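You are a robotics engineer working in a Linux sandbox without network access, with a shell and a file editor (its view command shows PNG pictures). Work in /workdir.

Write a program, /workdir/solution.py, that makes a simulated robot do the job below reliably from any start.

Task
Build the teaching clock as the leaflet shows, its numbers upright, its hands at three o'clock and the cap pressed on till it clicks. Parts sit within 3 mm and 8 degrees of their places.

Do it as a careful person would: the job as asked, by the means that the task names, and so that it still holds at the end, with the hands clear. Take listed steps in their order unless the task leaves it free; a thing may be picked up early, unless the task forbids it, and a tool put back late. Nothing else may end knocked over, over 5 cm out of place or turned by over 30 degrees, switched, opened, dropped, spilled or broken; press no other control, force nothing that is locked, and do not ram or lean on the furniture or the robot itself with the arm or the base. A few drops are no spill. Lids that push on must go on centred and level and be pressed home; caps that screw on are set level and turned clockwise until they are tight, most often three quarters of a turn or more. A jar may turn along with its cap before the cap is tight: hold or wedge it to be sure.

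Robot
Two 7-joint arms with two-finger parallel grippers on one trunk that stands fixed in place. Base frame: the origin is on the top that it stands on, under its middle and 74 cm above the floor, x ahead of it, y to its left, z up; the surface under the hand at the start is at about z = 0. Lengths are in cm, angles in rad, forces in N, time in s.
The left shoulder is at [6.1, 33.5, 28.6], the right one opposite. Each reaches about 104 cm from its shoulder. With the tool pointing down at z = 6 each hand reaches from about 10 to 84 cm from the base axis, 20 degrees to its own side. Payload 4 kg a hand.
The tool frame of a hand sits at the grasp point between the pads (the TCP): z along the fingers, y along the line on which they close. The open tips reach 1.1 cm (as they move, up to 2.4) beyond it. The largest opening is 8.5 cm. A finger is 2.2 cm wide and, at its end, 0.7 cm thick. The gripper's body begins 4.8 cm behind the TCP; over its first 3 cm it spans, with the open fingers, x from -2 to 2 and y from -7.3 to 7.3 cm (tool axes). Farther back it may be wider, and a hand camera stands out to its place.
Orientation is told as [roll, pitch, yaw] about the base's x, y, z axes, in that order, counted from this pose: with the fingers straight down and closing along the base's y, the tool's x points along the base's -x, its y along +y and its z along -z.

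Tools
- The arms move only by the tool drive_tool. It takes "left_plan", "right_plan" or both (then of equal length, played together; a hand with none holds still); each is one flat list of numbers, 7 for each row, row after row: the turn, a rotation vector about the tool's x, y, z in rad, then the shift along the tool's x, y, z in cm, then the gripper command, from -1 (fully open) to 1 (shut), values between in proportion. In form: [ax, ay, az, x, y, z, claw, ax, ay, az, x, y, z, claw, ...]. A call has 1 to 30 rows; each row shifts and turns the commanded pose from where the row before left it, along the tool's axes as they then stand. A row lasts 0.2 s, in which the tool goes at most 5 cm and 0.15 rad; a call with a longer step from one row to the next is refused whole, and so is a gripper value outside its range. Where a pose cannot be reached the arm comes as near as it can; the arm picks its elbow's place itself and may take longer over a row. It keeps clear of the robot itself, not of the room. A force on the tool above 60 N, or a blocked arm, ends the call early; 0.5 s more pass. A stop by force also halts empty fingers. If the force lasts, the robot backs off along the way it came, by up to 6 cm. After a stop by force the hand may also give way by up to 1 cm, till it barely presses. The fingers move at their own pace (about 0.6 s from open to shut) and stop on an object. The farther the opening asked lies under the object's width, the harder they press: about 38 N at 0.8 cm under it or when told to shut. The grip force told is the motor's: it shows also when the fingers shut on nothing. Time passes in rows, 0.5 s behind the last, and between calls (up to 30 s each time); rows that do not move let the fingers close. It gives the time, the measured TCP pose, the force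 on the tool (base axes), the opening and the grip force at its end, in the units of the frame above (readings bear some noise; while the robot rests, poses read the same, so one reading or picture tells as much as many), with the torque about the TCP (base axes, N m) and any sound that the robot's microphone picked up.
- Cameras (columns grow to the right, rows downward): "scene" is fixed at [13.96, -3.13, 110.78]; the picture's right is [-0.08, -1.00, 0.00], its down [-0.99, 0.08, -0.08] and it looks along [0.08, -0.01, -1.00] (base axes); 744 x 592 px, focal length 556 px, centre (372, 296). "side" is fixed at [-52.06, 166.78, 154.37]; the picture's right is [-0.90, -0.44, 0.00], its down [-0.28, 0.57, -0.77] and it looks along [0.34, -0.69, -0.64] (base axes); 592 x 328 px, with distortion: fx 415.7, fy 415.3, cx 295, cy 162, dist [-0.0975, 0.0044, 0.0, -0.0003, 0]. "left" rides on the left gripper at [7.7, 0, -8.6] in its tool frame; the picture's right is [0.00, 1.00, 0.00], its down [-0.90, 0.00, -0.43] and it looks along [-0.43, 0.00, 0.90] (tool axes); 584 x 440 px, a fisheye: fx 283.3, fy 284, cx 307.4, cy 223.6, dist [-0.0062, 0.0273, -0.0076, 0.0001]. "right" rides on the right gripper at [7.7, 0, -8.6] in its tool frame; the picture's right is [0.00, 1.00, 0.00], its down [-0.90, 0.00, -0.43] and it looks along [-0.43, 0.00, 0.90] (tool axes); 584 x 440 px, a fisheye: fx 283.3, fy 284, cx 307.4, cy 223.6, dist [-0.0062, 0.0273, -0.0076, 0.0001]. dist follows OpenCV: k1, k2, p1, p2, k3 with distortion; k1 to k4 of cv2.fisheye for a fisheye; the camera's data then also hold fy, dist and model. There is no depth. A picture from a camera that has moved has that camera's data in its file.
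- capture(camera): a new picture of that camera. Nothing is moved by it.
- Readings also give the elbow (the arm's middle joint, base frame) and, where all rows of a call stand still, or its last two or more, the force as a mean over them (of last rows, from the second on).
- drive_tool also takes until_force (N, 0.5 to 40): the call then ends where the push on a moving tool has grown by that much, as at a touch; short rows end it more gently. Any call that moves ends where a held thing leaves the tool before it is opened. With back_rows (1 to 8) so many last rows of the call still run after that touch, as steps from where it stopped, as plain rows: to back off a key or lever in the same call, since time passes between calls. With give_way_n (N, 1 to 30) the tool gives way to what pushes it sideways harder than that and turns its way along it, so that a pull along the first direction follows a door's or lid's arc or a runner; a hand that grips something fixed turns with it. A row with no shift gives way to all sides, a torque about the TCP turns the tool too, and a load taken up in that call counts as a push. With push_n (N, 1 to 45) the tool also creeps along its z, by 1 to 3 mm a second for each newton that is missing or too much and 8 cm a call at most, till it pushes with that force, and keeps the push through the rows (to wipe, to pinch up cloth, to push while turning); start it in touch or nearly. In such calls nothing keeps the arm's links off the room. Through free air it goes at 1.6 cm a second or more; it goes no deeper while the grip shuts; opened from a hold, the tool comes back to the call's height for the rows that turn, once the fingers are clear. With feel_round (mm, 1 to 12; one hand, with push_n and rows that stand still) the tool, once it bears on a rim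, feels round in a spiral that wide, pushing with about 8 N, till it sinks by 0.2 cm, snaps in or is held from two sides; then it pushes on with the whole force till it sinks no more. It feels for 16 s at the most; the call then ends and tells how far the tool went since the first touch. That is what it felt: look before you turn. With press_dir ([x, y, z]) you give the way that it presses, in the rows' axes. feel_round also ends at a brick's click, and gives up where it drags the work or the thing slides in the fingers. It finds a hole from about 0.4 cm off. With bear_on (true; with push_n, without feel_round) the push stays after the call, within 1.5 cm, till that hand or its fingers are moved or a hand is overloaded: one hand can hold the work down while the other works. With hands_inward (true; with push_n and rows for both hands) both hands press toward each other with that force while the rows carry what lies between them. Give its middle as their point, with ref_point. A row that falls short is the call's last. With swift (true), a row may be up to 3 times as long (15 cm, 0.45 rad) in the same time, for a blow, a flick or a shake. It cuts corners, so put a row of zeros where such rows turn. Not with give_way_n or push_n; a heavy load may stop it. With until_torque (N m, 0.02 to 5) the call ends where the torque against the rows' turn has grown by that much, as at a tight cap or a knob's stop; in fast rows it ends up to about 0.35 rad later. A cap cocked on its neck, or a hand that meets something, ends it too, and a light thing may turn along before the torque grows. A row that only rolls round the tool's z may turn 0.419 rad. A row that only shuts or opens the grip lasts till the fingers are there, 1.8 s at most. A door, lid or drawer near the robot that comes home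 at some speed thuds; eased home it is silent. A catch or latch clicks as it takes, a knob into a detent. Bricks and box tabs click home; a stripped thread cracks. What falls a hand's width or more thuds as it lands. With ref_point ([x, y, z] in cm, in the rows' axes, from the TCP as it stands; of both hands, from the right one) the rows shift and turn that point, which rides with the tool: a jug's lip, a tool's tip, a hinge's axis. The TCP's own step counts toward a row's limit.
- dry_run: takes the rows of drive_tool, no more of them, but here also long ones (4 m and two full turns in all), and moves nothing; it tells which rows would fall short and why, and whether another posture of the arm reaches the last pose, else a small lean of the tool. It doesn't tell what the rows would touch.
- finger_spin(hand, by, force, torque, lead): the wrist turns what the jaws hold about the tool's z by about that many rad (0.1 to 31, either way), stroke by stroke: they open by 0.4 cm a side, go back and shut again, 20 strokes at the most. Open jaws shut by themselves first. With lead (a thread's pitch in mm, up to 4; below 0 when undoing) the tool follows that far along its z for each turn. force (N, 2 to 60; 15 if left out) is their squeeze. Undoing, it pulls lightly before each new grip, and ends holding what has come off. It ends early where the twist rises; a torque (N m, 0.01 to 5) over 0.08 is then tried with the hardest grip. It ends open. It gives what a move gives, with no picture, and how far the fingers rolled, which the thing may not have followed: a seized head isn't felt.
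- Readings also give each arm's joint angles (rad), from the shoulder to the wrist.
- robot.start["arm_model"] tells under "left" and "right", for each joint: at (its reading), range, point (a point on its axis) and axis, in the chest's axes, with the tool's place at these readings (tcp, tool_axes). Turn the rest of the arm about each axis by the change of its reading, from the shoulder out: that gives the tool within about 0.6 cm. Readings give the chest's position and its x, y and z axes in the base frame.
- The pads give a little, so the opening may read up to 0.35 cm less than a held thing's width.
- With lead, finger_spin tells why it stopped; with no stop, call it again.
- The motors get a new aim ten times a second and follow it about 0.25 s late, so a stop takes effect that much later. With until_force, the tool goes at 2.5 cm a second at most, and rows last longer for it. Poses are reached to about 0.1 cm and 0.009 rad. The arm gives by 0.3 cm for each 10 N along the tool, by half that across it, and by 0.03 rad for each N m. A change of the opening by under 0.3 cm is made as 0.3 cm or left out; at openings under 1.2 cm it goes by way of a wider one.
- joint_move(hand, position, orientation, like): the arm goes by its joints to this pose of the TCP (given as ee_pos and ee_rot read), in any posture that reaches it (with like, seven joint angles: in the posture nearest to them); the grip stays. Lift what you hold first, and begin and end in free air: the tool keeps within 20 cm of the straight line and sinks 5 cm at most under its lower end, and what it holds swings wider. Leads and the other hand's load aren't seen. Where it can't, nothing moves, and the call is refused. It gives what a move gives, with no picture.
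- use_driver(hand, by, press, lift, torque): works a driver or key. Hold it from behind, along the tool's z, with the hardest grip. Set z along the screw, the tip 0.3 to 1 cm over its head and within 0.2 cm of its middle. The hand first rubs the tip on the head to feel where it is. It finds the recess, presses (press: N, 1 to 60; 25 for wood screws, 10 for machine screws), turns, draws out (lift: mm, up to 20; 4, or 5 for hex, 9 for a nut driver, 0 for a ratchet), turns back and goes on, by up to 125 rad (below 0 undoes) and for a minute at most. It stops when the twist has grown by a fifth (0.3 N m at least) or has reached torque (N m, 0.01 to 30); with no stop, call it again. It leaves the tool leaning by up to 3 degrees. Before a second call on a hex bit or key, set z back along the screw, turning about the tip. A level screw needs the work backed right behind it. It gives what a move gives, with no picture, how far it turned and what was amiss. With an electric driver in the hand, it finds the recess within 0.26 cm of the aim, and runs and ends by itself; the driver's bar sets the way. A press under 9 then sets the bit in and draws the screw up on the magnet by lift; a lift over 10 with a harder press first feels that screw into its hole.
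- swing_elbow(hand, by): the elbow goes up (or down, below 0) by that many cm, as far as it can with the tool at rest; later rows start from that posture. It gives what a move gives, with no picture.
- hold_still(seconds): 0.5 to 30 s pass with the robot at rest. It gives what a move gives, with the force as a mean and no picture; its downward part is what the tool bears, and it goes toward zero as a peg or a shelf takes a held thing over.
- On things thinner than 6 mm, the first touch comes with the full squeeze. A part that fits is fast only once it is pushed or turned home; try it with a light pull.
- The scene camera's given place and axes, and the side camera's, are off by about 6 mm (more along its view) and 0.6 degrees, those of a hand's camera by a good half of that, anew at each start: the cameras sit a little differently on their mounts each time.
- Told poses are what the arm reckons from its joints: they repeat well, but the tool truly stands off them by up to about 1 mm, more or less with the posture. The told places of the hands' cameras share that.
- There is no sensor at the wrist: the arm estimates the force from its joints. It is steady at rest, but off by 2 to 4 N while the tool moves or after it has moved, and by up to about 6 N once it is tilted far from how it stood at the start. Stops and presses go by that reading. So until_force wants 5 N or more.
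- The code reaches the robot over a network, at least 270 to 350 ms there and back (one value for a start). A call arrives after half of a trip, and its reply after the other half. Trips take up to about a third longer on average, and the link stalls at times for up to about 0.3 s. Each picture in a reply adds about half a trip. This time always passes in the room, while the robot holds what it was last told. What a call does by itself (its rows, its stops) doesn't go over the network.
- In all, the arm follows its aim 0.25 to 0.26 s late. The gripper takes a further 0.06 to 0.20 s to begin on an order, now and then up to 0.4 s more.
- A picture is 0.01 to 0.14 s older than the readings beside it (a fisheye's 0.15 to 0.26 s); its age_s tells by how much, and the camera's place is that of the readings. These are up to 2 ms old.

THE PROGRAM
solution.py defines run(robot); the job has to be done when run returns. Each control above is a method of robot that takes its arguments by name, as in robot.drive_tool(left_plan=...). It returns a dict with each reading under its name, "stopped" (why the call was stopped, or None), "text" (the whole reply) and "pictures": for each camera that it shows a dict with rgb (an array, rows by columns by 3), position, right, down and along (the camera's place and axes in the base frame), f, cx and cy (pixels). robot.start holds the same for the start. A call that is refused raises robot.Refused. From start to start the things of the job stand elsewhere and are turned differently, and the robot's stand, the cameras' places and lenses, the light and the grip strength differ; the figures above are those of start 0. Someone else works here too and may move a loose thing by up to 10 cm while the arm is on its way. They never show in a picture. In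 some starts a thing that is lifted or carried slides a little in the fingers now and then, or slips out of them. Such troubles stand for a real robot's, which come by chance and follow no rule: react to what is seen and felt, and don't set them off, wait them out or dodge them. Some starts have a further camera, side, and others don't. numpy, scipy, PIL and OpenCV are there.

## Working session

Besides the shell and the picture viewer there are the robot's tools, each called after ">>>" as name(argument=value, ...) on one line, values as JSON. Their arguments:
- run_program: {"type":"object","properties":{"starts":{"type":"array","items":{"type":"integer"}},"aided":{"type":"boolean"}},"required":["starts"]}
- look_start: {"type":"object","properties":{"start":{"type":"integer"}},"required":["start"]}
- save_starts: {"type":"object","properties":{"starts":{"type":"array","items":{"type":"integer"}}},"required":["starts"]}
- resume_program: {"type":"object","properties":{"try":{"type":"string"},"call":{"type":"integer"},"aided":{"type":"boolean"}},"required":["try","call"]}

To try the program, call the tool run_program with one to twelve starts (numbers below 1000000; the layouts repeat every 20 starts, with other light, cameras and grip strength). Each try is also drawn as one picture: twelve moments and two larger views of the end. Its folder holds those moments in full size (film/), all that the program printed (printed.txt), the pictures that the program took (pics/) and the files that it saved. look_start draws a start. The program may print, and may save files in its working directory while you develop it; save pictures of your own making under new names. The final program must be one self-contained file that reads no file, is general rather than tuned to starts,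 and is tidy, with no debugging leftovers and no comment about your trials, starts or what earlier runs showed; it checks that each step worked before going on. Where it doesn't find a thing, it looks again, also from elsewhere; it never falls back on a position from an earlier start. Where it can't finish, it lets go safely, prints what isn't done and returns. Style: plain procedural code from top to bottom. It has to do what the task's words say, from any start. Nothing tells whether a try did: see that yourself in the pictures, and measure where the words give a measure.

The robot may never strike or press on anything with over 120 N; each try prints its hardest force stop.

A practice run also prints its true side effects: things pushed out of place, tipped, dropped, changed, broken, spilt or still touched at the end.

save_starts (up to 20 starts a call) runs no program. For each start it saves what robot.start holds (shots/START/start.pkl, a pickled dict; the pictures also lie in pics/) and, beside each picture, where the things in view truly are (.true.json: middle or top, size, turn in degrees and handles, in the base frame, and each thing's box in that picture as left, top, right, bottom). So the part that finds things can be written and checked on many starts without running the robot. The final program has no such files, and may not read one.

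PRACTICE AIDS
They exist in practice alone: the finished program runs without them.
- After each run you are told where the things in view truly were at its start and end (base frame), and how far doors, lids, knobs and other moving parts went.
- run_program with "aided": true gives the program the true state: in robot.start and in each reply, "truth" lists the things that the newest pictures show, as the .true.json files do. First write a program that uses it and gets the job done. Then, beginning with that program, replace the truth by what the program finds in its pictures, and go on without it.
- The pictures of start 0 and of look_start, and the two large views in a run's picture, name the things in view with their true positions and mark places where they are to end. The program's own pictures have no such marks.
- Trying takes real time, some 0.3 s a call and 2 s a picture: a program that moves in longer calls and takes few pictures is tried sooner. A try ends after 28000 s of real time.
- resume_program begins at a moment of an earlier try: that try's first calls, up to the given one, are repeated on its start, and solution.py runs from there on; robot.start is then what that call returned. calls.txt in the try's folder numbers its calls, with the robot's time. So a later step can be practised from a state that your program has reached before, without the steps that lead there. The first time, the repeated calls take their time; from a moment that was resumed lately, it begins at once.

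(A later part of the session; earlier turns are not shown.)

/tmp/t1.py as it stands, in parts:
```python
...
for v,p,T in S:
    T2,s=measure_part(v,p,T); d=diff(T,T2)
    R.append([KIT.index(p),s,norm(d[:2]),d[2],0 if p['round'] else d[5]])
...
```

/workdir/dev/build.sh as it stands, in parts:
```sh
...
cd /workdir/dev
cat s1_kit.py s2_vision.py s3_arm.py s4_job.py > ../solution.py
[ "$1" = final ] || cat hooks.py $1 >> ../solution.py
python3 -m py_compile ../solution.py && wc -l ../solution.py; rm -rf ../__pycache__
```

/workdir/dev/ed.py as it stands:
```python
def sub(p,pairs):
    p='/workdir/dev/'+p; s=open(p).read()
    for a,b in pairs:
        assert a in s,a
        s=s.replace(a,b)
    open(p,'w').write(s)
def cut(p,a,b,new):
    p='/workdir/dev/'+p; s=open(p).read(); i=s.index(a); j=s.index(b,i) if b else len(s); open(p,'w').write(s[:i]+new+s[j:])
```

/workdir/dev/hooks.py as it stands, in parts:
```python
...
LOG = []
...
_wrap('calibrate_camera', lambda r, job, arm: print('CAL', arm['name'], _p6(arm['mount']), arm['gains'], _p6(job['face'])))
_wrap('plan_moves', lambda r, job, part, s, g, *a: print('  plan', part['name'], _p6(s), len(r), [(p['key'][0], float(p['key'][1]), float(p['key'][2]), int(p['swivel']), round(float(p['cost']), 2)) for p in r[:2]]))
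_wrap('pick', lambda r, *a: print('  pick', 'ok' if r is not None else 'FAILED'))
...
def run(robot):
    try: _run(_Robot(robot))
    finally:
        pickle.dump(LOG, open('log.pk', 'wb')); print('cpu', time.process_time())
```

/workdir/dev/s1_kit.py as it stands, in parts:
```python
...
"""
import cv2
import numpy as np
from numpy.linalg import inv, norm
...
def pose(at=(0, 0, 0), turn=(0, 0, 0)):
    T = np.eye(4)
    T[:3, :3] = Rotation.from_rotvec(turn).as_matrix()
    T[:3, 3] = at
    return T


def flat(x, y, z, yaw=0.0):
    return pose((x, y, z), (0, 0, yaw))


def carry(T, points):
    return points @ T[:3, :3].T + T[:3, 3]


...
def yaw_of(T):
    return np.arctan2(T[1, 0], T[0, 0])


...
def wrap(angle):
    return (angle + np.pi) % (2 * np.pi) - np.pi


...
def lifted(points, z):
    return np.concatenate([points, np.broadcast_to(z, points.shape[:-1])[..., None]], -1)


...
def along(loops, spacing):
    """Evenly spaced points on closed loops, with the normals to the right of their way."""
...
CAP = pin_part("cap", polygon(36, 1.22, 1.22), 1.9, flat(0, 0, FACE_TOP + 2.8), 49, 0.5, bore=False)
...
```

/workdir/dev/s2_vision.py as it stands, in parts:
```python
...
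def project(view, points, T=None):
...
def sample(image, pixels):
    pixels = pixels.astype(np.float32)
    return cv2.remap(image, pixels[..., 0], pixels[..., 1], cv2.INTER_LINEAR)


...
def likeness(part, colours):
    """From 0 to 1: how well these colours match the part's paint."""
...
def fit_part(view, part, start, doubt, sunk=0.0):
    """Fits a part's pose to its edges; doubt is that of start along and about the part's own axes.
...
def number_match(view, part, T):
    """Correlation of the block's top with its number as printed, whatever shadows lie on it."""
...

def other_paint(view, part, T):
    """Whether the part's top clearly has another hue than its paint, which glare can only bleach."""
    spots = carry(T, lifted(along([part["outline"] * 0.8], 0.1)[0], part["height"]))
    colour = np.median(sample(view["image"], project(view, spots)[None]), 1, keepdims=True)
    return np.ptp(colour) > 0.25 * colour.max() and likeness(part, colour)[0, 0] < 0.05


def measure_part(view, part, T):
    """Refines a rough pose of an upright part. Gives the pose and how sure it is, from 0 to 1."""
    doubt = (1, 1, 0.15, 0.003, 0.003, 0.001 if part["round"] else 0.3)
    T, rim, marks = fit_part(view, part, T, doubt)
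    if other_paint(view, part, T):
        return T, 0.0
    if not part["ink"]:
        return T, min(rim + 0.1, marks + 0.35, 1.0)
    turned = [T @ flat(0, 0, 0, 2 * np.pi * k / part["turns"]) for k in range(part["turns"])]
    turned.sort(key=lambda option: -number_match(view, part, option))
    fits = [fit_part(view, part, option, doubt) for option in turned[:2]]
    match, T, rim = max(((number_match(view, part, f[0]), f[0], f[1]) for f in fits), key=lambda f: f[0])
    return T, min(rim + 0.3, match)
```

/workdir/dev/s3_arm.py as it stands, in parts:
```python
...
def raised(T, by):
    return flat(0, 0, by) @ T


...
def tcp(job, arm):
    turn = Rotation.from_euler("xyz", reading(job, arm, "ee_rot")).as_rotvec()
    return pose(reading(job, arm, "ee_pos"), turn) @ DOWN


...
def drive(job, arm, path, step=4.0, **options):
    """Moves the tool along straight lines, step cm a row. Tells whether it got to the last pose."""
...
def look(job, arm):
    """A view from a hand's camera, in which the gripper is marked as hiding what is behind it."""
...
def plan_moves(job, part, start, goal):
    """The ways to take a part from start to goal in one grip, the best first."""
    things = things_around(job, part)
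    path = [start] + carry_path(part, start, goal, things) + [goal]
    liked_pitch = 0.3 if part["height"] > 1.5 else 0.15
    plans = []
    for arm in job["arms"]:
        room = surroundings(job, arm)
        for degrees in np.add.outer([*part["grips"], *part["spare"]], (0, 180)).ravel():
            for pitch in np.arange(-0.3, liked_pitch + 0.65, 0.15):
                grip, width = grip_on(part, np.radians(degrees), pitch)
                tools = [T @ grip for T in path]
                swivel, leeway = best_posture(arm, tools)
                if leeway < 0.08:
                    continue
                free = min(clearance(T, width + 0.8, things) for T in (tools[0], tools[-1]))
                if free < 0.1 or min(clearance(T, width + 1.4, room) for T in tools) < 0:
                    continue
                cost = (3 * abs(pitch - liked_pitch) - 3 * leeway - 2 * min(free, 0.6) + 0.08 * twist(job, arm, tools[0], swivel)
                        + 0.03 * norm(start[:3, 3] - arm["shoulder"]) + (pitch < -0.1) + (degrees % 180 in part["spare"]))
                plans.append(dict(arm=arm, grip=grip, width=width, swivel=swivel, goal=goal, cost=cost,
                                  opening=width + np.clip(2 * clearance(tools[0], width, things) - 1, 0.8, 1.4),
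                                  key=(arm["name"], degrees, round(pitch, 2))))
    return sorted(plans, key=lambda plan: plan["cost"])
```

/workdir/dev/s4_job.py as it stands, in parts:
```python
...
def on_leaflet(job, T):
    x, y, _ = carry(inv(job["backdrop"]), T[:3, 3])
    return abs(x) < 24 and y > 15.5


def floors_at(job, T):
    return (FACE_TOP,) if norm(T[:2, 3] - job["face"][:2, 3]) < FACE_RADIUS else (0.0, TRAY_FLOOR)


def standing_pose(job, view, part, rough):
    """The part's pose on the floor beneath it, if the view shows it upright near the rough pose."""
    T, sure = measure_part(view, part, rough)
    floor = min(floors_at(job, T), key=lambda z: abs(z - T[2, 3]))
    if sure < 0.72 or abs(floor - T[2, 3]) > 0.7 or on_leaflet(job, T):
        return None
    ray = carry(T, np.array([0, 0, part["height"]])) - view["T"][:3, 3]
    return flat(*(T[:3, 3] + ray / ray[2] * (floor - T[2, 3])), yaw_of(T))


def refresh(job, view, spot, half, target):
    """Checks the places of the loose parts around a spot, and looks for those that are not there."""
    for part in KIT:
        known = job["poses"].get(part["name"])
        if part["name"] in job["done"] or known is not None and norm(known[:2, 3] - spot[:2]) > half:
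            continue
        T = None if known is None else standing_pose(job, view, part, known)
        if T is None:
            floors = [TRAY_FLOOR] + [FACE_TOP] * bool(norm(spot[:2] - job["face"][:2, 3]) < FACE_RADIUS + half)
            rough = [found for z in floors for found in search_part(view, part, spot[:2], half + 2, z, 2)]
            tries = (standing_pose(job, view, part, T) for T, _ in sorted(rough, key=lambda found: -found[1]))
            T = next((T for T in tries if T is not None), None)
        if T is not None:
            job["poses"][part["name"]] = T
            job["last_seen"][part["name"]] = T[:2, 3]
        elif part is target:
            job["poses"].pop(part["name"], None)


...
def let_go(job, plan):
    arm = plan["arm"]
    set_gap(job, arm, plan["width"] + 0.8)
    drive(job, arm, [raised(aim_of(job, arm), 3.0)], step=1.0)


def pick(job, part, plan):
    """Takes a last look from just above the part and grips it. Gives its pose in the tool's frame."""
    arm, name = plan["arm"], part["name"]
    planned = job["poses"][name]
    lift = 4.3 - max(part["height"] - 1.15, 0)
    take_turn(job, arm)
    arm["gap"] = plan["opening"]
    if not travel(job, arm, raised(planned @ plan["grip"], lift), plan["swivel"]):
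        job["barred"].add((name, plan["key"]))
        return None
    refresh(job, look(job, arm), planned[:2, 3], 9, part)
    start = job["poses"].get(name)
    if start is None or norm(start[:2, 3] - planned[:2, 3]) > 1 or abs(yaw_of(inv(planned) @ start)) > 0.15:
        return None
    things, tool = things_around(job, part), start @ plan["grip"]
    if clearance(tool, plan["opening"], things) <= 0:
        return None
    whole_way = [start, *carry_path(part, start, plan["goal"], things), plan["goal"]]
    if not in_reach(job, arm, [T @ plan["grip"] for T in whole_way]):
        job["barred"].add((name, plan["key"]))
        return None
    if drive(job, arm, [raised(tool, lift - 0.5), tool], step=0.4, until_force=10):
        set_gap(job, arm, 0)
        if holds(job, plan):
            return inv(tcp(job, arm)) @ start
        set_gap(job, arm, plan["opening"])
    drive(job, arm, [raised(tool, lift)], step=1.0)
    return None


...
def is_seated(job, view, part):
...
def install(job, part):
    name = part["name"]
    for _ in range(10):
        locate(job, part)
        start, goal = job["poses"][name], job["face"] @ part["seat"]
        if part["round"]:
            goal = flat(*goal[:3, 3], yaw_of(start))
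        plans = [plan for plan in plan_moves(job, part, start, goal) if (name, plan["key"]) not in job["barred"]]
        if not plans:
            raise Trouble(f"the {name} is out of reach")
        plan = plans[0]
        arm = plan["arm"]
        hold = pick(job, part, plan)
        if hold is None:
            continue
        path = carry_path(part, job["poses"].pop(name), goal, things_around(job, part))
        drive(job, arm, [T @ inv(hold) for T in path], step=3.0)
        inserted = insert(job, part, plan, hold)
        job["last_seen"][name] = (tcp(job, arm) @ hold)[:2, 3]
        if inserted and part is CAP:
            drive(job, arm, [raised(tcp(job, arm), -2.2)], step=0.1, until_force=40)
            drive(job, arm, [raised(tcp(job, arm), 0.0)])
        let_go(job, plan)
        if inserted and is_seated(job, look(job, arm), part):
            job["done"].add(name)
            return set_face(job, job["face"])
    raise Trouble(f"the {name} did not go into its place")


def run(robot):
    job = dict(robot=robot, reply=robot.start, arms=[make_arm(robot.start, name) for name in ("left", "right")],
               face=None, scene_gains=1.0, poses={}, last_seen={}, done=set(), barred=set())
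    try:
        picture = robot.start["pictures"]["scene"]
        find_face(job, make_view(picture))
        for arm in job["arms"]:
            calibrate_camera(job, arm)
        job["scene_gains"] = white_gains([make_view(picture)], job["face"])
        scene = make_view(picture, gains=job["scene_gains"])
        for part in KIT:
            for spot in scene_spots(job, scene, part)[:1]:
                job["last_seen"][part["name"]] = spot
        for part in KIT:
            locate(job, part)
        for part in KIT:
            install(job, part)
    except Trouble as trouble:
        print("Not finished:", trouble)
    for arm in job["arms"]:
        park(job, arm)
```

View /tmp/a.png

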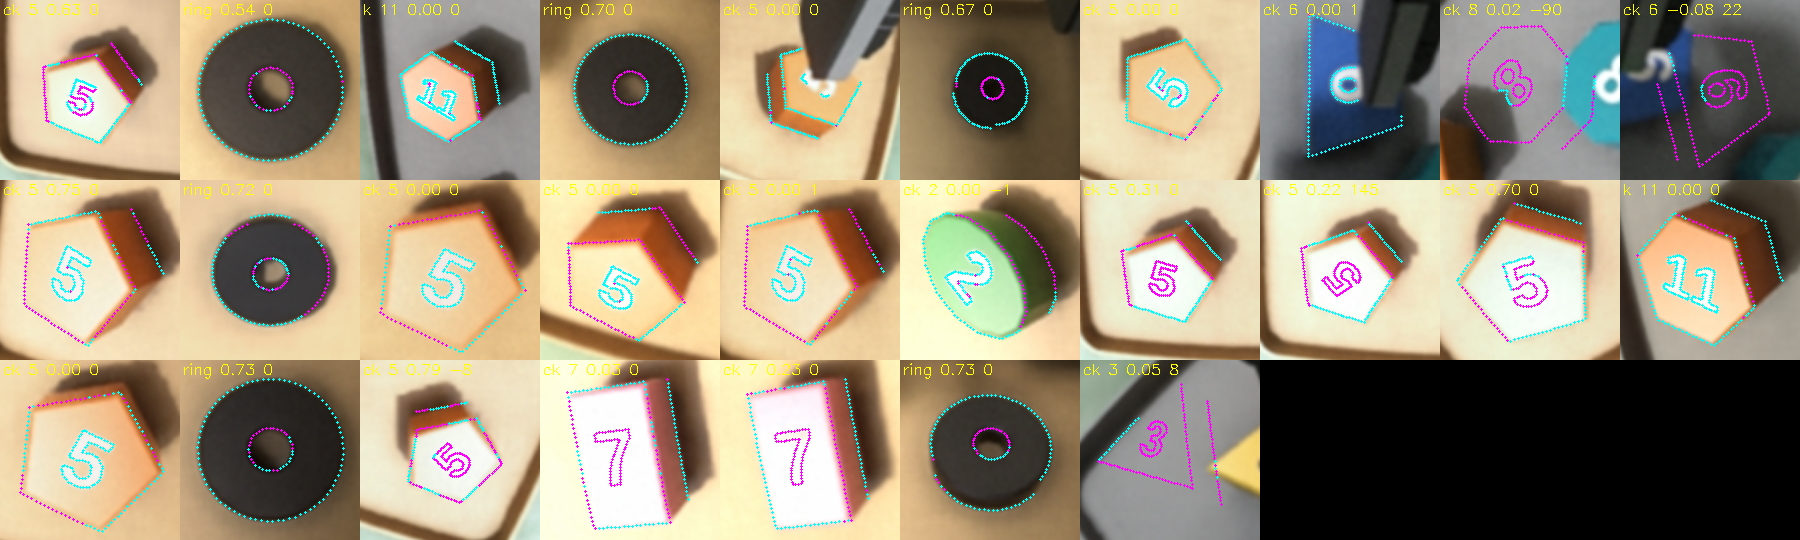

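```bash
cd /workdir; cat > /tmp/e.py <<'E'
exec(open('/workdir/dev/ed.py').read())
cut('s2_vision.py','def other_paint','def measure_part','''def top_colours(view, part, T):
    spots = carry(T, lifted(along([part["outline"] * 0.75], 0.1)[0], part["height"]))
    return sample(view["image"], project(view, spots)[None])


''')
cut('s2_vision.py','def measure_part',None,'''def measure_part(view, part, T):
    """Refines a rough pose of an upright part.

    Gives the pose, how sure it is of the part and its turn, and how sure of the outline alone, from 0 to 1.
    """
    doubt = (1, 1, 0.15, 0.003, 0.003, 0.001 if part["round"] else 0.3)
    T, rim, _ = fit_part(view, part, T, doubt)
    colours = top_colours(view, part, T)
    if not part["ink"]:
        return T, min(rim + 0.1, likeness(part, colours).mean() + 0.4), rim
    hue, saturation, _ = cv2.cvtColor(np.median(colours, 1, keepdims=True), cv2.COLOR_RGB2HSV)[0, 0]
    if saturation > 0.25 and abs(wrap(np.radians(hue - part["hue"]))) > 0.55:
        return T, 0.0, 0.0
    turned = [T @ flat(0, 0, 0, 2 * np.pi * k / part["turns"]) for k in range(part["turns"])]
    turned.sort(key=lambda option: -number_match(view, part, option))
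    fits = [fit_part(view, part, option, doubt) for option in turned[:2]]
    match, best, best_rim = max(((number_match(view, part, f[0]), f[0], f[1]) for f in fits), key=lambda f: f[0])
    return (best, min(best_rim + 0.3, match), best_rim) if match > 0.75 else (T, 0.0, rim)
''')
cut('s4_job.py','def standing_pose','def refresh','''def standing_pose(job, view, part, rough, known=False):
    """The part's pose on the floor beneath it, if the view shows it upright near the rough pose.

    A known part that has not moved need only show its outline, as under glare.
    """
    T, sure, rim = measure_part(view, part, rough)
    floor = min(floors_at(job, T), key=lambda z: abs(z - T[2, 3]))
    ray = carry(T, np.array([0, 0, part["height"]])) - view["T"][:3, 3]
    standing = flat(*(T[:3, 3] + ray / ray[2] * (floor - T[2, 3])), yaw_of(T))
    if sure > 0.75 and abs(floor - T[2, 3]) < 0.7 and not on_leaflet(job, T):
        return standing
    off = inv(rough) @ standing
    return rough if known and rim > 0.5 and norm(off[:2, 3]) < 0.25 and abs(yaw_of(off)) < 0.06 else None


''')
sub('s4_job.py',[('standing_pose(job, view, part, known)\n','standing_pose(job, view, part, known, True)\n'),
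('''        job["barred"].add((name, plan["key"]))
        return None
    refresh''','''        job["failures"][name, plan["side"], plan["pitch"]] += 5
        return None
    refresh'''),
('''        job["barred"].add((name, plan["key"]))
        return None
    if drive''','''        job["failures"][name, plan["side"], plan["pitch"]] += 5
        return None
    if drive'''),
('''        plans = [plan for plan in plan_moves(job, part, start, goal) if (name, plan["key"]) not in job["barred"]]
''','''        plans = plan_moves(job, part, start, goal)
'''),
('''        if hold is None:
            continue
''','''        if hold is None:
            job["failures"][name, plan["side"]] += 0.3
            continue
'''),
('barred=set()','failures=defaultdict(float)'),
('''            drive(job, arm, [raised(tcp(job, arm), 0.0)])
        let_go(job, plan)
        if inserted and is_seated(job, look(job, arm), part):''','''            clicked = "heard" in job["reply"]
        let_go(job, plan)
        if inserted and (is_seated(job, look(job, arm), part) or part is CAP):'''),
])
sub('s1_kit.py',[('import cv2\n','from collections import defaultdict\n\nimport cv2\n')])
sub('s3_arm.py',[('''                plans.append(dict(arm=arm,''','''                side, pitch = (arm["name"], degrees), round(pitch, 2)
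                cost += job["failures"][part["name"], side] + job["failures"][part["name"], side, pitch]
                plans.append(dict(arm=arm,'''),('key=(arm["name"], degrees, round(pitch, 2))','side=side, pitch=pitch')])
sub('hooks.py',[("(p['key'][0], float(p['key'][1]), float(p['key'][2]),","(p['side'][0], float(p['side'][1]), float(p['pitch']),"),
("        pickle.dump(LOG, open('log.pk', 'wb')); print('cpu', time.process_time())","        pickle.dump(LOG, open('log.pk', 'wb')); print('cpu', time.process_time()); print(' ' * 1500)")])
E
python3 /tmp/e.py; dev/build.sh; sed -i 's/T2,s=measure_part(v,p,T)/T2,s,rim=measure_part(v,p,T)/' /tmp/t1.py; python3 /tmp/t1.py
```

```text
1143 ../solution.py
block 1 29 [0.852 0.894 0.907 0.933]
block 2 28 [0.821 0.926 0.947 0.963]
block 3 54 [0.    0.926 0.94  0.946]
block 4 32 [0.866 0.893 0.935 0.961]
block 5 26 [0.    0.    0.633 0.915]
block 6 140 [0.    0.936 0.946 0.955]
block 7 23 [0.    0.093 0.939 0.947]
block 8 105 [0.    0.901 0.946 0.975]
block 9 34 [0.915 0.927 0.952 0.961]
block 10 118 [0.933 0.958 0.974 0.977]
block 11 99 [0.796 0.939 0.946 0.954]
block 12 28 [0.923 0.938 0.952 0.963]
hour hand 19 [0.983 0.983 1.017 1.066]
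spacer ring 27 [0.722 0.785 0.932 1.076]
minute hand 86 [0.957 1.003 1.023 1.041]
8 margin [-0.011  0.046  0.051  0.053  0.053  0.056  0.056  0.057]
[(np.float64(0.52), 'block 12', 'minute hand'), (np.float64(0.51), 'block 6', 'block 8'), (np.float32(0.51), 'block 10', 'spacer ring'), (np.float64(0.49), 'block 9', 'block 5'), (np.float64(0.49), 'block 10', 'spacer ring'), (np.float64(0.48), 'block 3', 'cap'), (np.float64(0.44), 'block 3', 'cap'), (np.float32(0.44), 'block 6', 'spacer ring'), (np.float64(0.43), 'block 9', 'block 5'), (np.float64(0.43), 'block 12', 'minute hand'), (np.float64(0.42), 'block 6', 'minute hand'), (np.float64(0.42), 'block 12', 'spacer ring')]
```

>>> run_program(starts=[1,2,3,6,7,8,10,11,12,13,14,17], aided=true)

```text
start 1: the program ran to its end; ended at 463 s after 180 calls; force stops 0; side effects: none; picture: runs/009_start1/film.png
truly, at the start (base frame, cm): teaching clock face middle [26.8, 7.0, 2.9], turned -90.0 degrees; oblong number block middle [27.9, 43.4, 1.6], turned -70.0 degrees; oval number block middle [27.9, 36.5, 1.6], turned -125.0 degrees; round number block middle [27.9, 29.6, 1.6], turned -40.0 degrees; pentagon number block middle [21.1, 51.6, 1.2], turned -15.0 degrees; half-round number block middle [21.1, 36.6, 1.6], turned -60.0 degrees; diamond number block middle [21.0, 29.6, 1.6], turned -15.0 degrees; hexagon number block middle [27.8, -16.1, 1.6], turned -109.0 degrees; triangle number block middle [29.1, -22.7, 1.6], turned -69.0 degrees; octagon number block middle [29.4, -29.8, 1.6], turned -144.0 degrees; square number block middle [21.0, -16.8, 1.6], turned -49.0 degrees; trapezium number block middle [21.7, -23.7, 1.6], turned -104.0 degrees; slanted number block middle [22.5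, -30.6, 1.6], turned -74.0 degrees; hour hand middle [34.8, 39.7, 0.9], turned -180.0 degrees; spacer ring middle [34.8, 29.7, 0.8], turned -90.0 degrees; minute hand middle [35.7, -24.5, 0.9], turned 6.0 degrees
truly, at the end (base frame, cm): teaching clock face middle [26.8, 7.0, 2.9], turned -90.0 degrees; oblong number block middle [27.9, 43.4, 1.6], turned -70.0 degrees; oval number block middle [32.1, -2.2, 2.2], turned -89.0 degrees; round number block middle [27.9, 29.6, 1.6], turned -40.0 degrees; pentagon number block middle [21.1, 51.6, 1.2], turned -15.0 degrees; half-round number block middle [21.1, 36.6, 1.6], turned -60.0 degrees; diamond number block middle [21.0, 29.6, 1.6], turned -15.0 degrees; hexagon number block middle [27.8, -16.1, 1.6], turned -109.0 degrees; triangle number block middle [29.1, -22.7, 1.6], turned -69.0 degrees; octagon number block middle [29.4, -29.8, 1.6], turned -144.0 degrees; square number block middle [36.0, 1.7, 2.2], turned -91.0 degrees; trapezium number block middle [21.7, -23.7, 1.6], turned -104.0 degrees; slanted number block middle [22.5, -30.6, 1.6], turned -74.0 degrees; hour hand middle [34.8, 39.7, 0.9], turned -180.0 degrees; spacer ring middle [34.8, 29.7, 0.8], turned -90.0 degrees; minute hand middle [35.7, -24.5, 0.9], turned 6.0 degrees
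t<locate<install
    saw block 2 [ 32.08  -2.17   2.    -0.    -0.   -90.13] {'block 2': '[ 32.08  -2.17   2.   -90.13]'}
  plan block 2 [ 32.08  -2.17   2.    -0.    -0.   -90.13] 65 [('left', 270.0, 0.3, 0, 0.11), ('left', 90.0, 0.3, 4, 0.13)]
  #175 t442 joint r travel<park<take_turn<pick<install [ 29.98 -49.98  20.  ] F [0.4 0.3 0.1] gap 8.51 0.1 [-1.44  0.65 -1.24  1.87  0.47  1.36  2.46]  
  #176 t450 joint l travel<pick<install [32.06 -1.65 14.01] F [1.  2.7 0.3] gap 8.51 0.0 [ 0.02  0.7  -1.14  2.02  0.8   0.66  0.  ]  
  #177 t452 drive l travel<pick<install [32.02 -1.67  8.96] F [1.2 1.2 0. ] gap 3.96 0.1  
  #178 PIC44 left look<pick<install
    saw block 2 None {}
  pick FAILED
Not finished: the block 2 did not go into its place
  #179 t454 drive l rise<travel<park [32.05 -1.6  14.01] F [ 0.6  1.7 -2.6] gap 3.96 0.1  
  #180 t463 joint l travel<park<_run_code [29.98 49.97 20.  ] F [ 2.4  0.4 -0.9] gap 3.96 0.1 [-1.44  0.66 -1.25  1.87  0.48  1.37  2.44]  
cpu 34.326076687

start 2: the program ran to its end; ended at 579 s after 294 calls; force stops 0; side effects: none; picture: runs/009_start2/film.png
truly, at the start (base frame, cm): teaching clock face middle [31.8, 12.0, 2.9], turned -90.0 degrees; oblong number block middle [33.9, 48.0, 1.6], turned -68.0 degrees; oval number block middle [34.2, 41.1, 1.6], turned -123.0 degrees; round number block middle [34.5, 34.2, 1.6], turned -38.0 degrees; pentagon number block middle [27.2, 47.6, 1.6], turned -103.0 degrees; half-round number block middle [27.5, 40.9, 1.6], turned -58.0 degrees; diamond number block middle [27.6, 33.9, 1.6], turned -13.0 degrees; hexagon number block middle [32.9, -15.5, 1.6], turned -109.0 degrees; triangle number block middle [34.2, -22.1, 1.6], turned -69.0 degrees; octagon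 number block middle [34.4, -29.2, 1.6], turned -144.0 degrees; square number block middle [26.0, -16.3, 1.6], turned -49.0 degrees; trapezium number block middle [26.8, -23.1, 1.6], turned -104.0 degrees; slanted number block middle [27.6, -30.0, 1.6], turned -74.0 degrees; hour hand middle [41.0, 44.5, 0.9], turned -178.0 degrees; spacer ring middle [41.4, 34.6, 0.8], turned -88.0 degrees; minute hand middle [40.8, -23.9, 0.9], turned 6.0 degrees
truly, at the end (base frame, cm): teaching clock face middle [31.8, 12.0, 2.9], turned -90.0 degrees; oblong number block middle [22.6, 17.3, 2.2], turned -90.0 degrees; oval number block middle [37.1, 2.7, 2.2], turned -90.0 degrees; round number block middle [42.4, 12.0, 2.2], turned -90.0 degrees; pentagon number block middle [22.7, 6.7, 2.2], turned -90.0 degrees; half-round number block middle [31.9, 22.6, 2.2], turned -90.0 degrees; diamond number block middle [26.5, 2.8, 2.2], turned -90.0 degrees; hexagon number block middle [41.0, 17.3, 2.2], turned -90.0 degrees; triangle number block middle [32.3, 1.3, 2.2], turned -90.0 degrees; octagon number block middle [26.4, 21.1, 2.2], turned -90.0 degrees; square number block middle [41.0, 6.6, 2.2], turned -90.0 degrees; trapezium number block middle [21.2, 12.0, 2.2], turned -90.0 degrees; slanted number block middle [37.0, 21.1, 2.2], turned -90.0 degrees; hour hand middle [31.8, 10.6, 2.5], turned -180.0 degrees; spacer ring middle [31.8, 12.0, 3.4], turned -87.0 degrees; minute hand middle [34.4, 12.0, 4.3], turned -88.0 degrees
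0.  ] [0.76 1.  ]
  held [-0.07 -0.02 -0.06 -0.09  0.16  0.  ]
    face [-0.1  -0.06 -0.05  0.09  0.09 -0.01] 272
  #287 t554 drive r insert<install [31.5  11.7   9.65] F [0.9 0.9 0.2] gap 2.57 31.4  
  #288 t556 drive r insert<install [31.55 11.75  8.43] F [0.4 0.9 2. ] gap 2.57 31.9  
  insert True
  #289 t562 drive r install [31.59 11.79  8.01] F [-1.7 -8.5 32.5] gap 2.61 32.1  {'heard': 'snap'}
  #290 t564 drive r set_gap<let_go<install [31.58 11.78  7.91] F [-0.5  0.   0.8] gap 3.27 0.0  
  #291 t565 drive r let_go<install [31.59 11.7   9.34] F [ 0.9  1.  -1. ] gap 3.27 0.1  
  #292 PIC64 right look<install
    face [ 0.06 -0.1  -0.11  0.11  0.08 -0.04] 292
    fit is_seated [-0.18  0.19  0.48 -1.18 -0.91  0.  ] [0.77 1.  ]
  seated False
  #293 t567 drive r rise<travel<park [31.5  11.63 14.04] F [0.4 1.4 0.2] gap 3.27 0.0  
  #294 t579 joint r travel<park<_run_code [ 30.02 -49.99  19.97] F [2.3 0.5 0.3] gap 3.27 0.1 [-1.44  0.66 -1.25  1.87  0.49  1.37  2.44]  
cpu 29.870758471

start 3: the program ran to its end; ended at 198 s after 79 calls; force stops 0; side effects: none; picture: runs/009_start3/film.png
truly, at the start (base frame, cm): teaching clock face middle [31.8, 12.0, 2.9], turned -90.0 degrees; oblong number block middle [32.9, 48.4, 1.6], turned -70.0 degrees; oval number block middle [32.9, 41.5, 1.6], turned -125.0 degrees; round number block middle [32.9, 34.6, 1.6], turned -40.0 degrees; pentagon number block middle [26.2, 48.4, 1.6], turned -105.0 degrees; half-round number block middle [26.1, 41.6, 1.6], turned -60.0 degrees; diamond number block middle [26.0, 34.6, 1.6], turned -15.0 degrees; hexagon number block middle [34.0, -10.9, 1.6], turned -113.0 degrees; triangle number block middle [34.8, -17.6, 1.6], turned -73.0 degrees; octagon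 number block middle [34.5, -24.7, 1.6], turned -148.0 degrees; square number block middle [27.1, -11.2, 1.6], turned -53.0 degrees; trapezium number block middle [27.4, -18.1, 1.6], turned -108.0 degrees; slanted number block middle [27.6, -25.0, 1.6], turned -78.0 degrees; hour hand middle [39.8, 44.7, 0.9], turned -180.0 degrees; spacer ring middle [39.8, 34.7, 0.8], turned -90.0 degrees; minute hand middle [41.2, -19.9, 0.9], turned 2.0 degrees
truly, at the end (base frame, cm): teaching clock face middle [31.8, 12.0, 2.9], turned -90.0 degrees; oblong number block middle [32.9, 48.4, 1.6], turned -70.0 degrees; oval number block middle [29.5, 37.1, 1.6], turned -122.0 degrees; round number block middle [32.9, 34.6, 1.6], turned -40.0 degrees; pentagon number block middle [26.2, 48.4, 1.6], turned -105.0 degrees; half-round number block middle [26.1, 41.6, 1.6], turned -60.0 degrees; diamond number block middle [26.0, 34.6, 1.6], turned -15.0 degrees; hexagon number block middle [34.0, -10.9, 1.6], turned -113.0 degrees; triangle number block middle [34.8, -17.6, 1.6], turned -73.0 degrees; octagon number block middle [34.5, -24.7, 1.6], turned -148.0 degrees; square number block middle [41.0, 6.7, 2.2], turned -91.0 degrees; trapezium number block middle [27.4, -18.1, 1.6], turned -108.0 degrees; slanted number block middle [27.6, -25.0, 1.6], turned -78.0 degrees; hour hand middle [39.8, 44.7, 0.9], turned -180.0 degrees; spacer ring middle [39.8, 34.7, 0.8], turned -90.0 degrees; minute hand middle [41.2, -19.9, 0.9], turned 2.0 degrees
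 drive r rise<travel<park<take_turn<pick [41.45  6.63 13.95] F [-0.4  0.2 -0.6] gap 3.71 0.1  
  #74 t189 joint r travel<park<take_turn<pick<install [ 30.02 -50.02  20.02] F [-0.2 -0.5  0.4] gap 3.71 0.1 [-1.44  0.65 -1.24  1.87  0.48  1.36  2.46]  
  #75 t191 joint l travel<pick<install [33.2  41.9  13.99] F [ 0.2  1.8 -0.9] gap 8.53 0.1 [-1.23  0.71 -1.16  2.02  0.48  1.08  2.01]  
  #76 t193 drive l travel<pick<install [33.19 41.95  7.34] F [ 0.9 -1.6 -0.9] gap 4.0 0.1  
  #77 PIC21 left look<pick<install
    saw block 2 [  29.52   37.09    0.4    -0.     -0.   -122.06] {'block 2': '[  29.52   37.09    0.4  -122.06]'}
  pick FAILED
  plan block 2 [  29.52   37.09    0.4    -0.     -0.   -122.06] 0 []
Not finished: the block 2 is out of reach
  #78 t196 drive l rise<travel<park [33.21 41.92 14.04] F [ 1.2 -0.3 -1.9] gap 4.0 0.0  
  #79 t198 joint l travel<park<_run_code [30.02 50.04 19.98] F [ 0.6 -0.4 -1.3] gap 4.0 0.1 [-1.45  0.66 -1.26  1.87  0.48  1.36  2.44]  
cpu 20.505541016

start 6: the program ran to its end; ended at 638 s after 306 calls; force stops 0; side effects: none; picture: runs/009_start6/film.png
truly, at the start (base frame, cm): teaching clock face middle [31.8, 7.0, 2.9], turned -90.0 degrees; oblong number block middle [32.9, 43.4, 1.6], turned -70.0 degrees; oval number block middle [32.9, 36.5, 1.6], turned -125.0 degrees; round number block middle [32.9, 29.6, 1.6], turned -40.0 degrees; pentagon number block middle [26.2, 43.4, 1.6], turned -105.0 degrees; half-round number block middle [26.1, 36.6, 1.6], turned -60.0 degrees; diamond number block middle [26.0, 29.6, 1.6], turned -15.0 degrees; hexagon number block middle [33.6, -19.9, 1.6], turned -113.0 degrees; triangle number block middle [34.3, -26.6, 1.6], turned -73.0 degrees; octagon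 number block middle [34.0, -33.7, 1.6], turned -148.0 degrees; square number block middle [26.7, -20.1, 1.6], turned -53.0 degrees; trapezium number block middle [26.9, -26.9, 1.6], turned -108.0 degrees; slanted number block middle [27.1, -33.8, 1.6], turned -78.0 degrees; hour hand middle [39.8, 39.6, 0.9], turned -180.0 degrees; spacer ring middle [39.8, 29.7, 0.8], turned -90.0 degrees; minute hand middle [40.7, -28.9, 0.9], turned 2.0 degrees
truly, at the end (base frame, cm): teaching clock face middle [31.8, 7.0, 2.9], turned -90.0 degrees; oblong number block middle [22.6, 12.2, 2.2], turned -90.0 degrees; oval number block middle [37.1, -2.2, 2.2], turned -90.0 degrees; round number block middle [42.4, 7.0, 2.2], turned -90.0 degrees; pentagon number block middle [22.7, 1.7, 2.2], turned -90.0 degrees; half-round number block middle [32.0, 17.6, 2.2], turned -90.0 degrees; diamond number block middle [26.5, -2.2, 2.2], turned -90.0 degrees; hexagon number block middle [41.0, 12.3, 2.2], turned -90.0 degrees; triangle number block middle [32.4, -3.7, 2.2], turned -90.0 degrees; octagon number block middle [26.5, 16.2, 2.2], turned -90.0 degrees; square number block middle [41.0, 1.6, 2.2], turned -91.0 degrees; trapezium number block middle [21.2, 7.0, 2.2], turned -91.0 degrees; slanted number block middle [37.1, 16.2, 2.2], turned -90.0 degrees; hour hand middle [31.8, 5.6, 2.5], turned 180.0 degrees; spacer ring middle [31.8, 7.0, 3.4], turned -90.0 degrees; minute hand middle [34.4, 6.9, 4.2], turned -93.0 degrees
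[0.75 1.  ]
  held [-0.02 -0.07 -0.05 -0.08  0.19  0.  ]
    face [-0.03  0.03 -0.03  0.02  0.08 -0.02] 286
  #299 t612 drive r insert<install [31.34  6.8   9.6 ] F [ 1.5  1.6 -1.7] gap 2.56 37.9  
  #300 t614 drive r insert<install [31.37  6.83  8.44] F [1.3 0.9 2.2] gap 2.56 37.6  
  insert True
  #301 t620 drive r install [31.47  6.83  7.34] F [ 1.3 -2.4 22. ] gap 2.56 37.5  {'heard': 'snap'}
  #302 t622 drive r set_gap<let_go<install [31.46  6.81  7.34] F [ 2.1  0.6 -1.6] gap 3.28 0.1  
  #303 t624 drive r let_go<install [31.36  6.84  9.14] F [-0.1  0.1 -2. ] gap 3.28 0.1  
  #304 PIC68 right look<install
    face [ 0.02 -0.04 -0.07 -0.01  0.04  0.02] 277
    fit is_seated [-0.12  0.22  0.48 -1.19 -0.61 -0.  ] [0.81 1.  ]
  seated False
  #305 t625 drive r rise<travel<park [31.37  6.83 14.06] F [ 2.7  3.1 -0.5] gap 3.28 0.1  
  #306 t638 joint r travel<park<_run_code [ 30.06 -49.97  19.96] F [1.3 1.5 0.3] gap 3.28 0.1 [-1.44  0.67 -1.26  1.87  0.49  1.37  2.43]  
cpu 32.000719244

start 7: the program ran to its end; ended at 585 s after 286 calls; force stops 0; side effects: none; picture: runs/009_start7/film.png
truly, at the start (base frame, cm): teaching clock face middle [26.8, 7.0, 2.9], turned -90.0 degrees; oblong number block middle [28.2, 42.3, 1.6], turned -65.0 degrees; oval number block middle [28.8, 35.4, 1.6], turned -120.0 degrees; round number block middle [29.4, 28.5, 1.6], turned -35.0 degrees; pentagon number block middle [21.5, 41.7, 1.6], turned -100.0 degrees; half-round number block middle [22.1, 34.9, 1.6], turned -55.0 degrees; diamond number block middle [22.5, 27.9, 1.6], turned -10.0 degrees; hexagon number block middle [29.2, -14.4, 1.6], turned -119.0 degrees; triangle number block middle [29.3, -21.2, 1.6], turned -79.0 degrees; octagon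 number block middle [28.3, -28.1, 1.6], turned -154.0 degrees; square number block middle [22.3, -13.9, 1.6], turned -59.0 degrees; trapezium number block middle [21.9, -20.8, 1.6], turned -114.0 degrees; slanted number block middle [21.4, -27.7, 1.6], turned -84.0 degrees; hour hand middle [35.4, 39.2, 0.9], turned -175.0 degrees; spacer ring middle [36.3, 29.2, 0.8], turned -85.0 degrees; minute hand middle [35.5, -24.1, 0.9], turned -4.0 degrees
truly, at the end (base frame, cm): teaching clock face middle [26.7, 6.9, 2.9], turned -90.0 degrees; oblong number block middle [17.4, 12.2, 2.2], turned -90.0 degrees; oval number block middle [32.1, -2.3, 2.2], turned -90.0 degrees; round number block middle [37.3, 6.9, 2.2], turned -90.0 degrees; pentagon number block middle [17.7, 1.5, 2.2], turned -89.0 degrees; half-round number block middle [26.8, 17.5, 2.2], turned -89.0 degrees; diamond number block middle [21.4, -2.4, 2.2], turned -90.0 degrees; hexagon number block middle [35.9, 12.2, 2.2], turned -90.0 degrees; triangle number block middle [27.3, -3.8, 2.2], turned -90.0 degrees; octagon number block middle [21.3, 16.0, 2.2], turned -90.0 degrees; square number block middle [35.9, 1.6, 2.2], turned -90.0 degrees; trapezium number block middle [16.1, 6.8, 2.2], turned -90.0 degrees; slanted number block middle [32.0, 16.1, 2.2], turned -91.0 degrees; hour hand middle [26.7, 5.5, 2.5], turned -179.0 degrees; spacer ring middle [26.7, 6.9, 3.4], turned -85.0 degrees; minute hand middle [29.3, 6.9, 4.2], turned -90.0 degrees
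 9.68] F [0.8 0.9 1. ] gap 2.56 42.8  
  #280 t564 drive r insert<install [26.54  6.69  8.47] F [3.5 1.2 2.6] gap 2.56 43.0  
  insert True
  #281 t569 drive r install [26.5   6.62  8.14] F [ 1.2 -0.7  2.1] gap 2.56 42.5 stopped in row 22 (right hand): the force on the tool changed by as much as was asked; the commanded pose now lies on the row's line, as far along as the tool got {'heard': 'snap'}
  #282 t571 drive r set_gap<let_go<install [26.47  6.71  8.15] F [0.5 0.9 0.2] gap 3.24 0.0  
  #283 t572 drive r let_go<install [26.56  6.65 11.17] F [-0.1 -0.1 -0.6] gap 3.24 0.0  
  #284 PIC62 right look<install
    face [ 0.13 -0.17 -0.    0.09  0.13  0.2 ] 290
    fit is_seated [-0.26  0.14  0.56 -0.19 -0.57 -0.  ] [0.73 1.  ]
  seated False
  #285 t574 drive r rise<travel<park [26.53  6.71 14.02] F [ 0.9  1.  -0.1] gap 3.24 0.1  
  #286 t585 joint r travel<park<_run_code [ 29.97 -49.95  19.97] F [0.8 1.8 0. ] gap 3.24 0.0 [-1.44  0.66 -1.25  1.87  0.48  1.36  2.44]  
cpu 31.877741737

start 8: the program ran to its end; ended at 47 s after 25 calls; force stops 0; side effects: none; picture: runs/009_start8/film.png
truly, at the start (base frame, cm): teaching clock face middle [31.8, 17.0, 2.9], turned -90.0 degrees; oblong number block middle [33.0, 53.4, 1.6], turned -68.0 degrees; oval number block middle [33.2, 46.5, 1.6], turned -123.0 degrees; round number block middle [33.5, 39.7, 1.6], turned -38.0 degrees; pentagon number block middle [26.3, 53.1, 1.6], turned -103.0 degrees; half-round number block middle [26.5, 46.3, 1.6], turned -58.0 degrees; diamond number block middle [26.6, 39.4, 1.6], turned -13.0 degrees; hexagon number block middle [33.5, -3.5, 1.6], turned -115.0 degrees; triangle number block middle [34.1, -10.2, 1.6], turned -75.0 degrees; octagon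 number block middle [33.6, -17.3, 1.6], turned -150.0 degrees; square number block middle [26.6, -3.5, 1.6], turned -55.0 degrees; trapezium number block middle [26.6, -10.4, 1.6], turned -110.0 degrees; slanted number block middle [26.7, -17.3, 1.6], turned -80.0 degrees; hour hand middle [40.0, 50.0, 0.9], turned -178.0 degrees; spacer ring middle [40.4, 40.0, 0.8], turned -88.0 degrees; minute hand middle [40.4, -12.7, 0.9], turned 0.0 degrees
truly, at the end (base frame, cm): teaching clock face middle [23.7, 17.1, 2.9], turned -90.0 degrees; oblong number block middle [33.0, 53.4, 1.6], turned -68.0 degrees; oval number block middle [33.2, 46.5, 1.6], turned -123.0 degrees; round number block middle [33.5, 39.7, 1.6], turned -38.0 degrees; pentagon number block middle [26.3, 53.1, 1.6], turned -103.0 degrees; half-round number block middle [26.5, 46.3, 1.6], turned -58.0 degrees; diamond number block middle [26.6, 39.4, 1.6], turned -13.0 degrees; hexagon number block middle [33.5, -3.5, 1.6], turned -115.0 degrees; triangle number block middle [34.1, -10.2, 1.6], turned -75.0 degrees; octagon number block middle [33.6, -17.3, 1.6], turned -150.0 degrees; square number block middle [26.6, -3.5, 1.6], turned -55.0 degrees; trapezium number block middle [26.6, -10.4, 1.6], turned -110.0 degrees; slanted number block middle [26.7, -17.3, 1.6], turned -80.0 degrees; hour hand middle [40.0, 50.0, 0.9], turned -178.0 degrees; spacer ring middle [40.4, 40.0, 0.8], turned -88.0 degrees; minute hand middle [40.4, -12.7, 0.9], turned 0.0 degrees
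te_ca [31.74 24.31 13.99] F [ 0.3  0.2 -1.7] gap 8.53 0.0  
  #18 t36 joint l travel<look_from<calibrate_camera [37.42 16.77 14.04] F [-1.2  2.1 -2.1] gap 8.53 0.1 [-0.28  0.77 -1.08  1.83  0.54  1.17  2.14]  
  #19 t37 drive l travel<look_from<calibrate_camera [37.4  16.83  9.72] F [-1.   2.5 -1. ] gap 8.53 0.0  
  #20 PIC6 left look<look_from<calibrate_camera
  #21 t39 drive l rise<travel<look_from<calibrate_ca [37.4  16.77 14.1 ] F [ 0.4  0.3 -1.2] gap 8.53 0.0  
  #22 t41 joint l travel<look_from<calibrate_camera [37.   12.66 13.97] F [ 0.5  2.8 -0.6] gap 8.53 0.1 [-0.08  0.79 -1.04  1.75  0.58  1.25  2.39]  
  #23 t42 drive l travel<look_from<calibrate_camera [36.99 12.66 13.74] F [ 0.4  2.5 -1. ] gap 8.53 0.0  
  #24 PIC7 left look<look_from<calibrate_camera
Not finished: the left hand's camera did not see the dial well enough
  #25 t47 joint l travel<park<_run_code [30.   50.   20.01] F [-0.1  0.2 -2. ] gap 8.53 0.0 [-1.44  0.66 -1.25  1.87  0.48  1.36  2.45]  
cpu 1.841691329

start 10: the program ran to its end; ended at 781 s after 362 calls; force stops 0; side effects: none; picture: runs/009_start10/film.png
truly, at the start (base frame, cm): teaching clock face middle [26.8, 17.0, 2.9], turned -90.0 degrees; oblong number block middle [28.8, 53.7, 1.6], turned -66.0 degrees; oval number block middle [29.2, 46.8, 1.6], turned -121.0 degrees; round number block middle [29.7, 39.9, 1.6], turned -36.0 degrees; pentagon number block middle [22.1, 53.2, 1.6], turned -101.0 degrees; half-round number block middle [22.5, 46.4, 1.6], turned -56.0 degrees; diamond number block middle [22.8, 39.5, 1.6], turned -11.0 degrees; hexagon number block middle [27.9, -5.6, 1.6], turned -115.0 degrees; triangle number block middle [28.5, -12.3, 1.6], turned -75.0 degrees;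 octagon number block middle [27.9, -19.4, 1.6], turned -150.0 degrees; square number block middle [21.0, -5.6, 1.6], turned -55.0 degrees; trapezium number block middle [21.0, -12.5, 1.6], turned -110.0 degrees; slanted number block middle [21.0, -19.4, 1.6], turned -80.0 degrees; hour hand middle [35.9, 50.4, 0.9], turned -176.0 degrees; spacer ring middle [36.5, 40.4, 0.8], turned -86.0 degrees; minute hand middle [34.8, -14.8, 0.9], turned 0.0 degrees
truly, at the end (base frame, cm): teaching clock face middle [26.8, 17.0, 2.9], turned -90.0 degrees; oblong number block middle [17.6, 22.3, 2.2], turned -90.0 degrees; oval number block middle [32.1, 7.8, 2.2], turned -91.0 degrees; round number block middle [37.5, 17.0, 2.2], turned -90.0 degrees; pentagon number block middle [17.8, 11.7, 2.2], turned -91.0 degrees; half-round number block middle [26.9, 27.6, 2.2], turned -90.0 degrees; diamond number block middle [21.5, 7.8, 2.2], turned -90.0 degrees; hexagon number block middle [36.0, 22.3, 2.2], turned -89.0 degrees; triangle number block middle [27.4, 6.5, 2.2], turned -90.0 degrees; octagon number block middle [21.5, 26.2, 2.2], turned -90.0 degrees; square number block middle [36.0, 11.7, 2.2], turned -90.0 degrees; trapezium number block middle [16.2, 16.9, 2.2], turned -90.0 degrees; slanted number block middle [32.1, 26.3, 2.2], turned -90.0 degrees; hour hand middle [26.8, 15.6, 2.5], turned -180.0 degrees; spacer ring middle [26.8, 17.0, 3.4], turned -84.0 degrees; minute hand middle [29.4, 16.9, 4.3], turned -93.0 degrees
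  1.21  0.57  1.51 -0.7 ] stopped (right hand): the arm was blocked (forearm on something outside); the commanded pose is now the measured one {'the right forearm leant on something, up to 59 N': '', 'hardest press of base, trunk or arm so far': '66 N', 'stops so far': 3}
  #361 t770 joint r travel<look_from<look_at<locate<in [ 51.68 -52.17  13.92] F [ 1.  -1.2 -0.6] gap 8.52 0.1 [-0.63  0.91 -0.65  1.22  0.55  1.51 -0.83] stopped (right hand): the arm was blocked (forearm on something outside); the commanded pose is now the measured one {'the right forearm leant on something, up to 65 N': '', 'hardest press of base, trunk or arm so far': '66 N', 'stops so far': 4}
Not finished: the cap was not found
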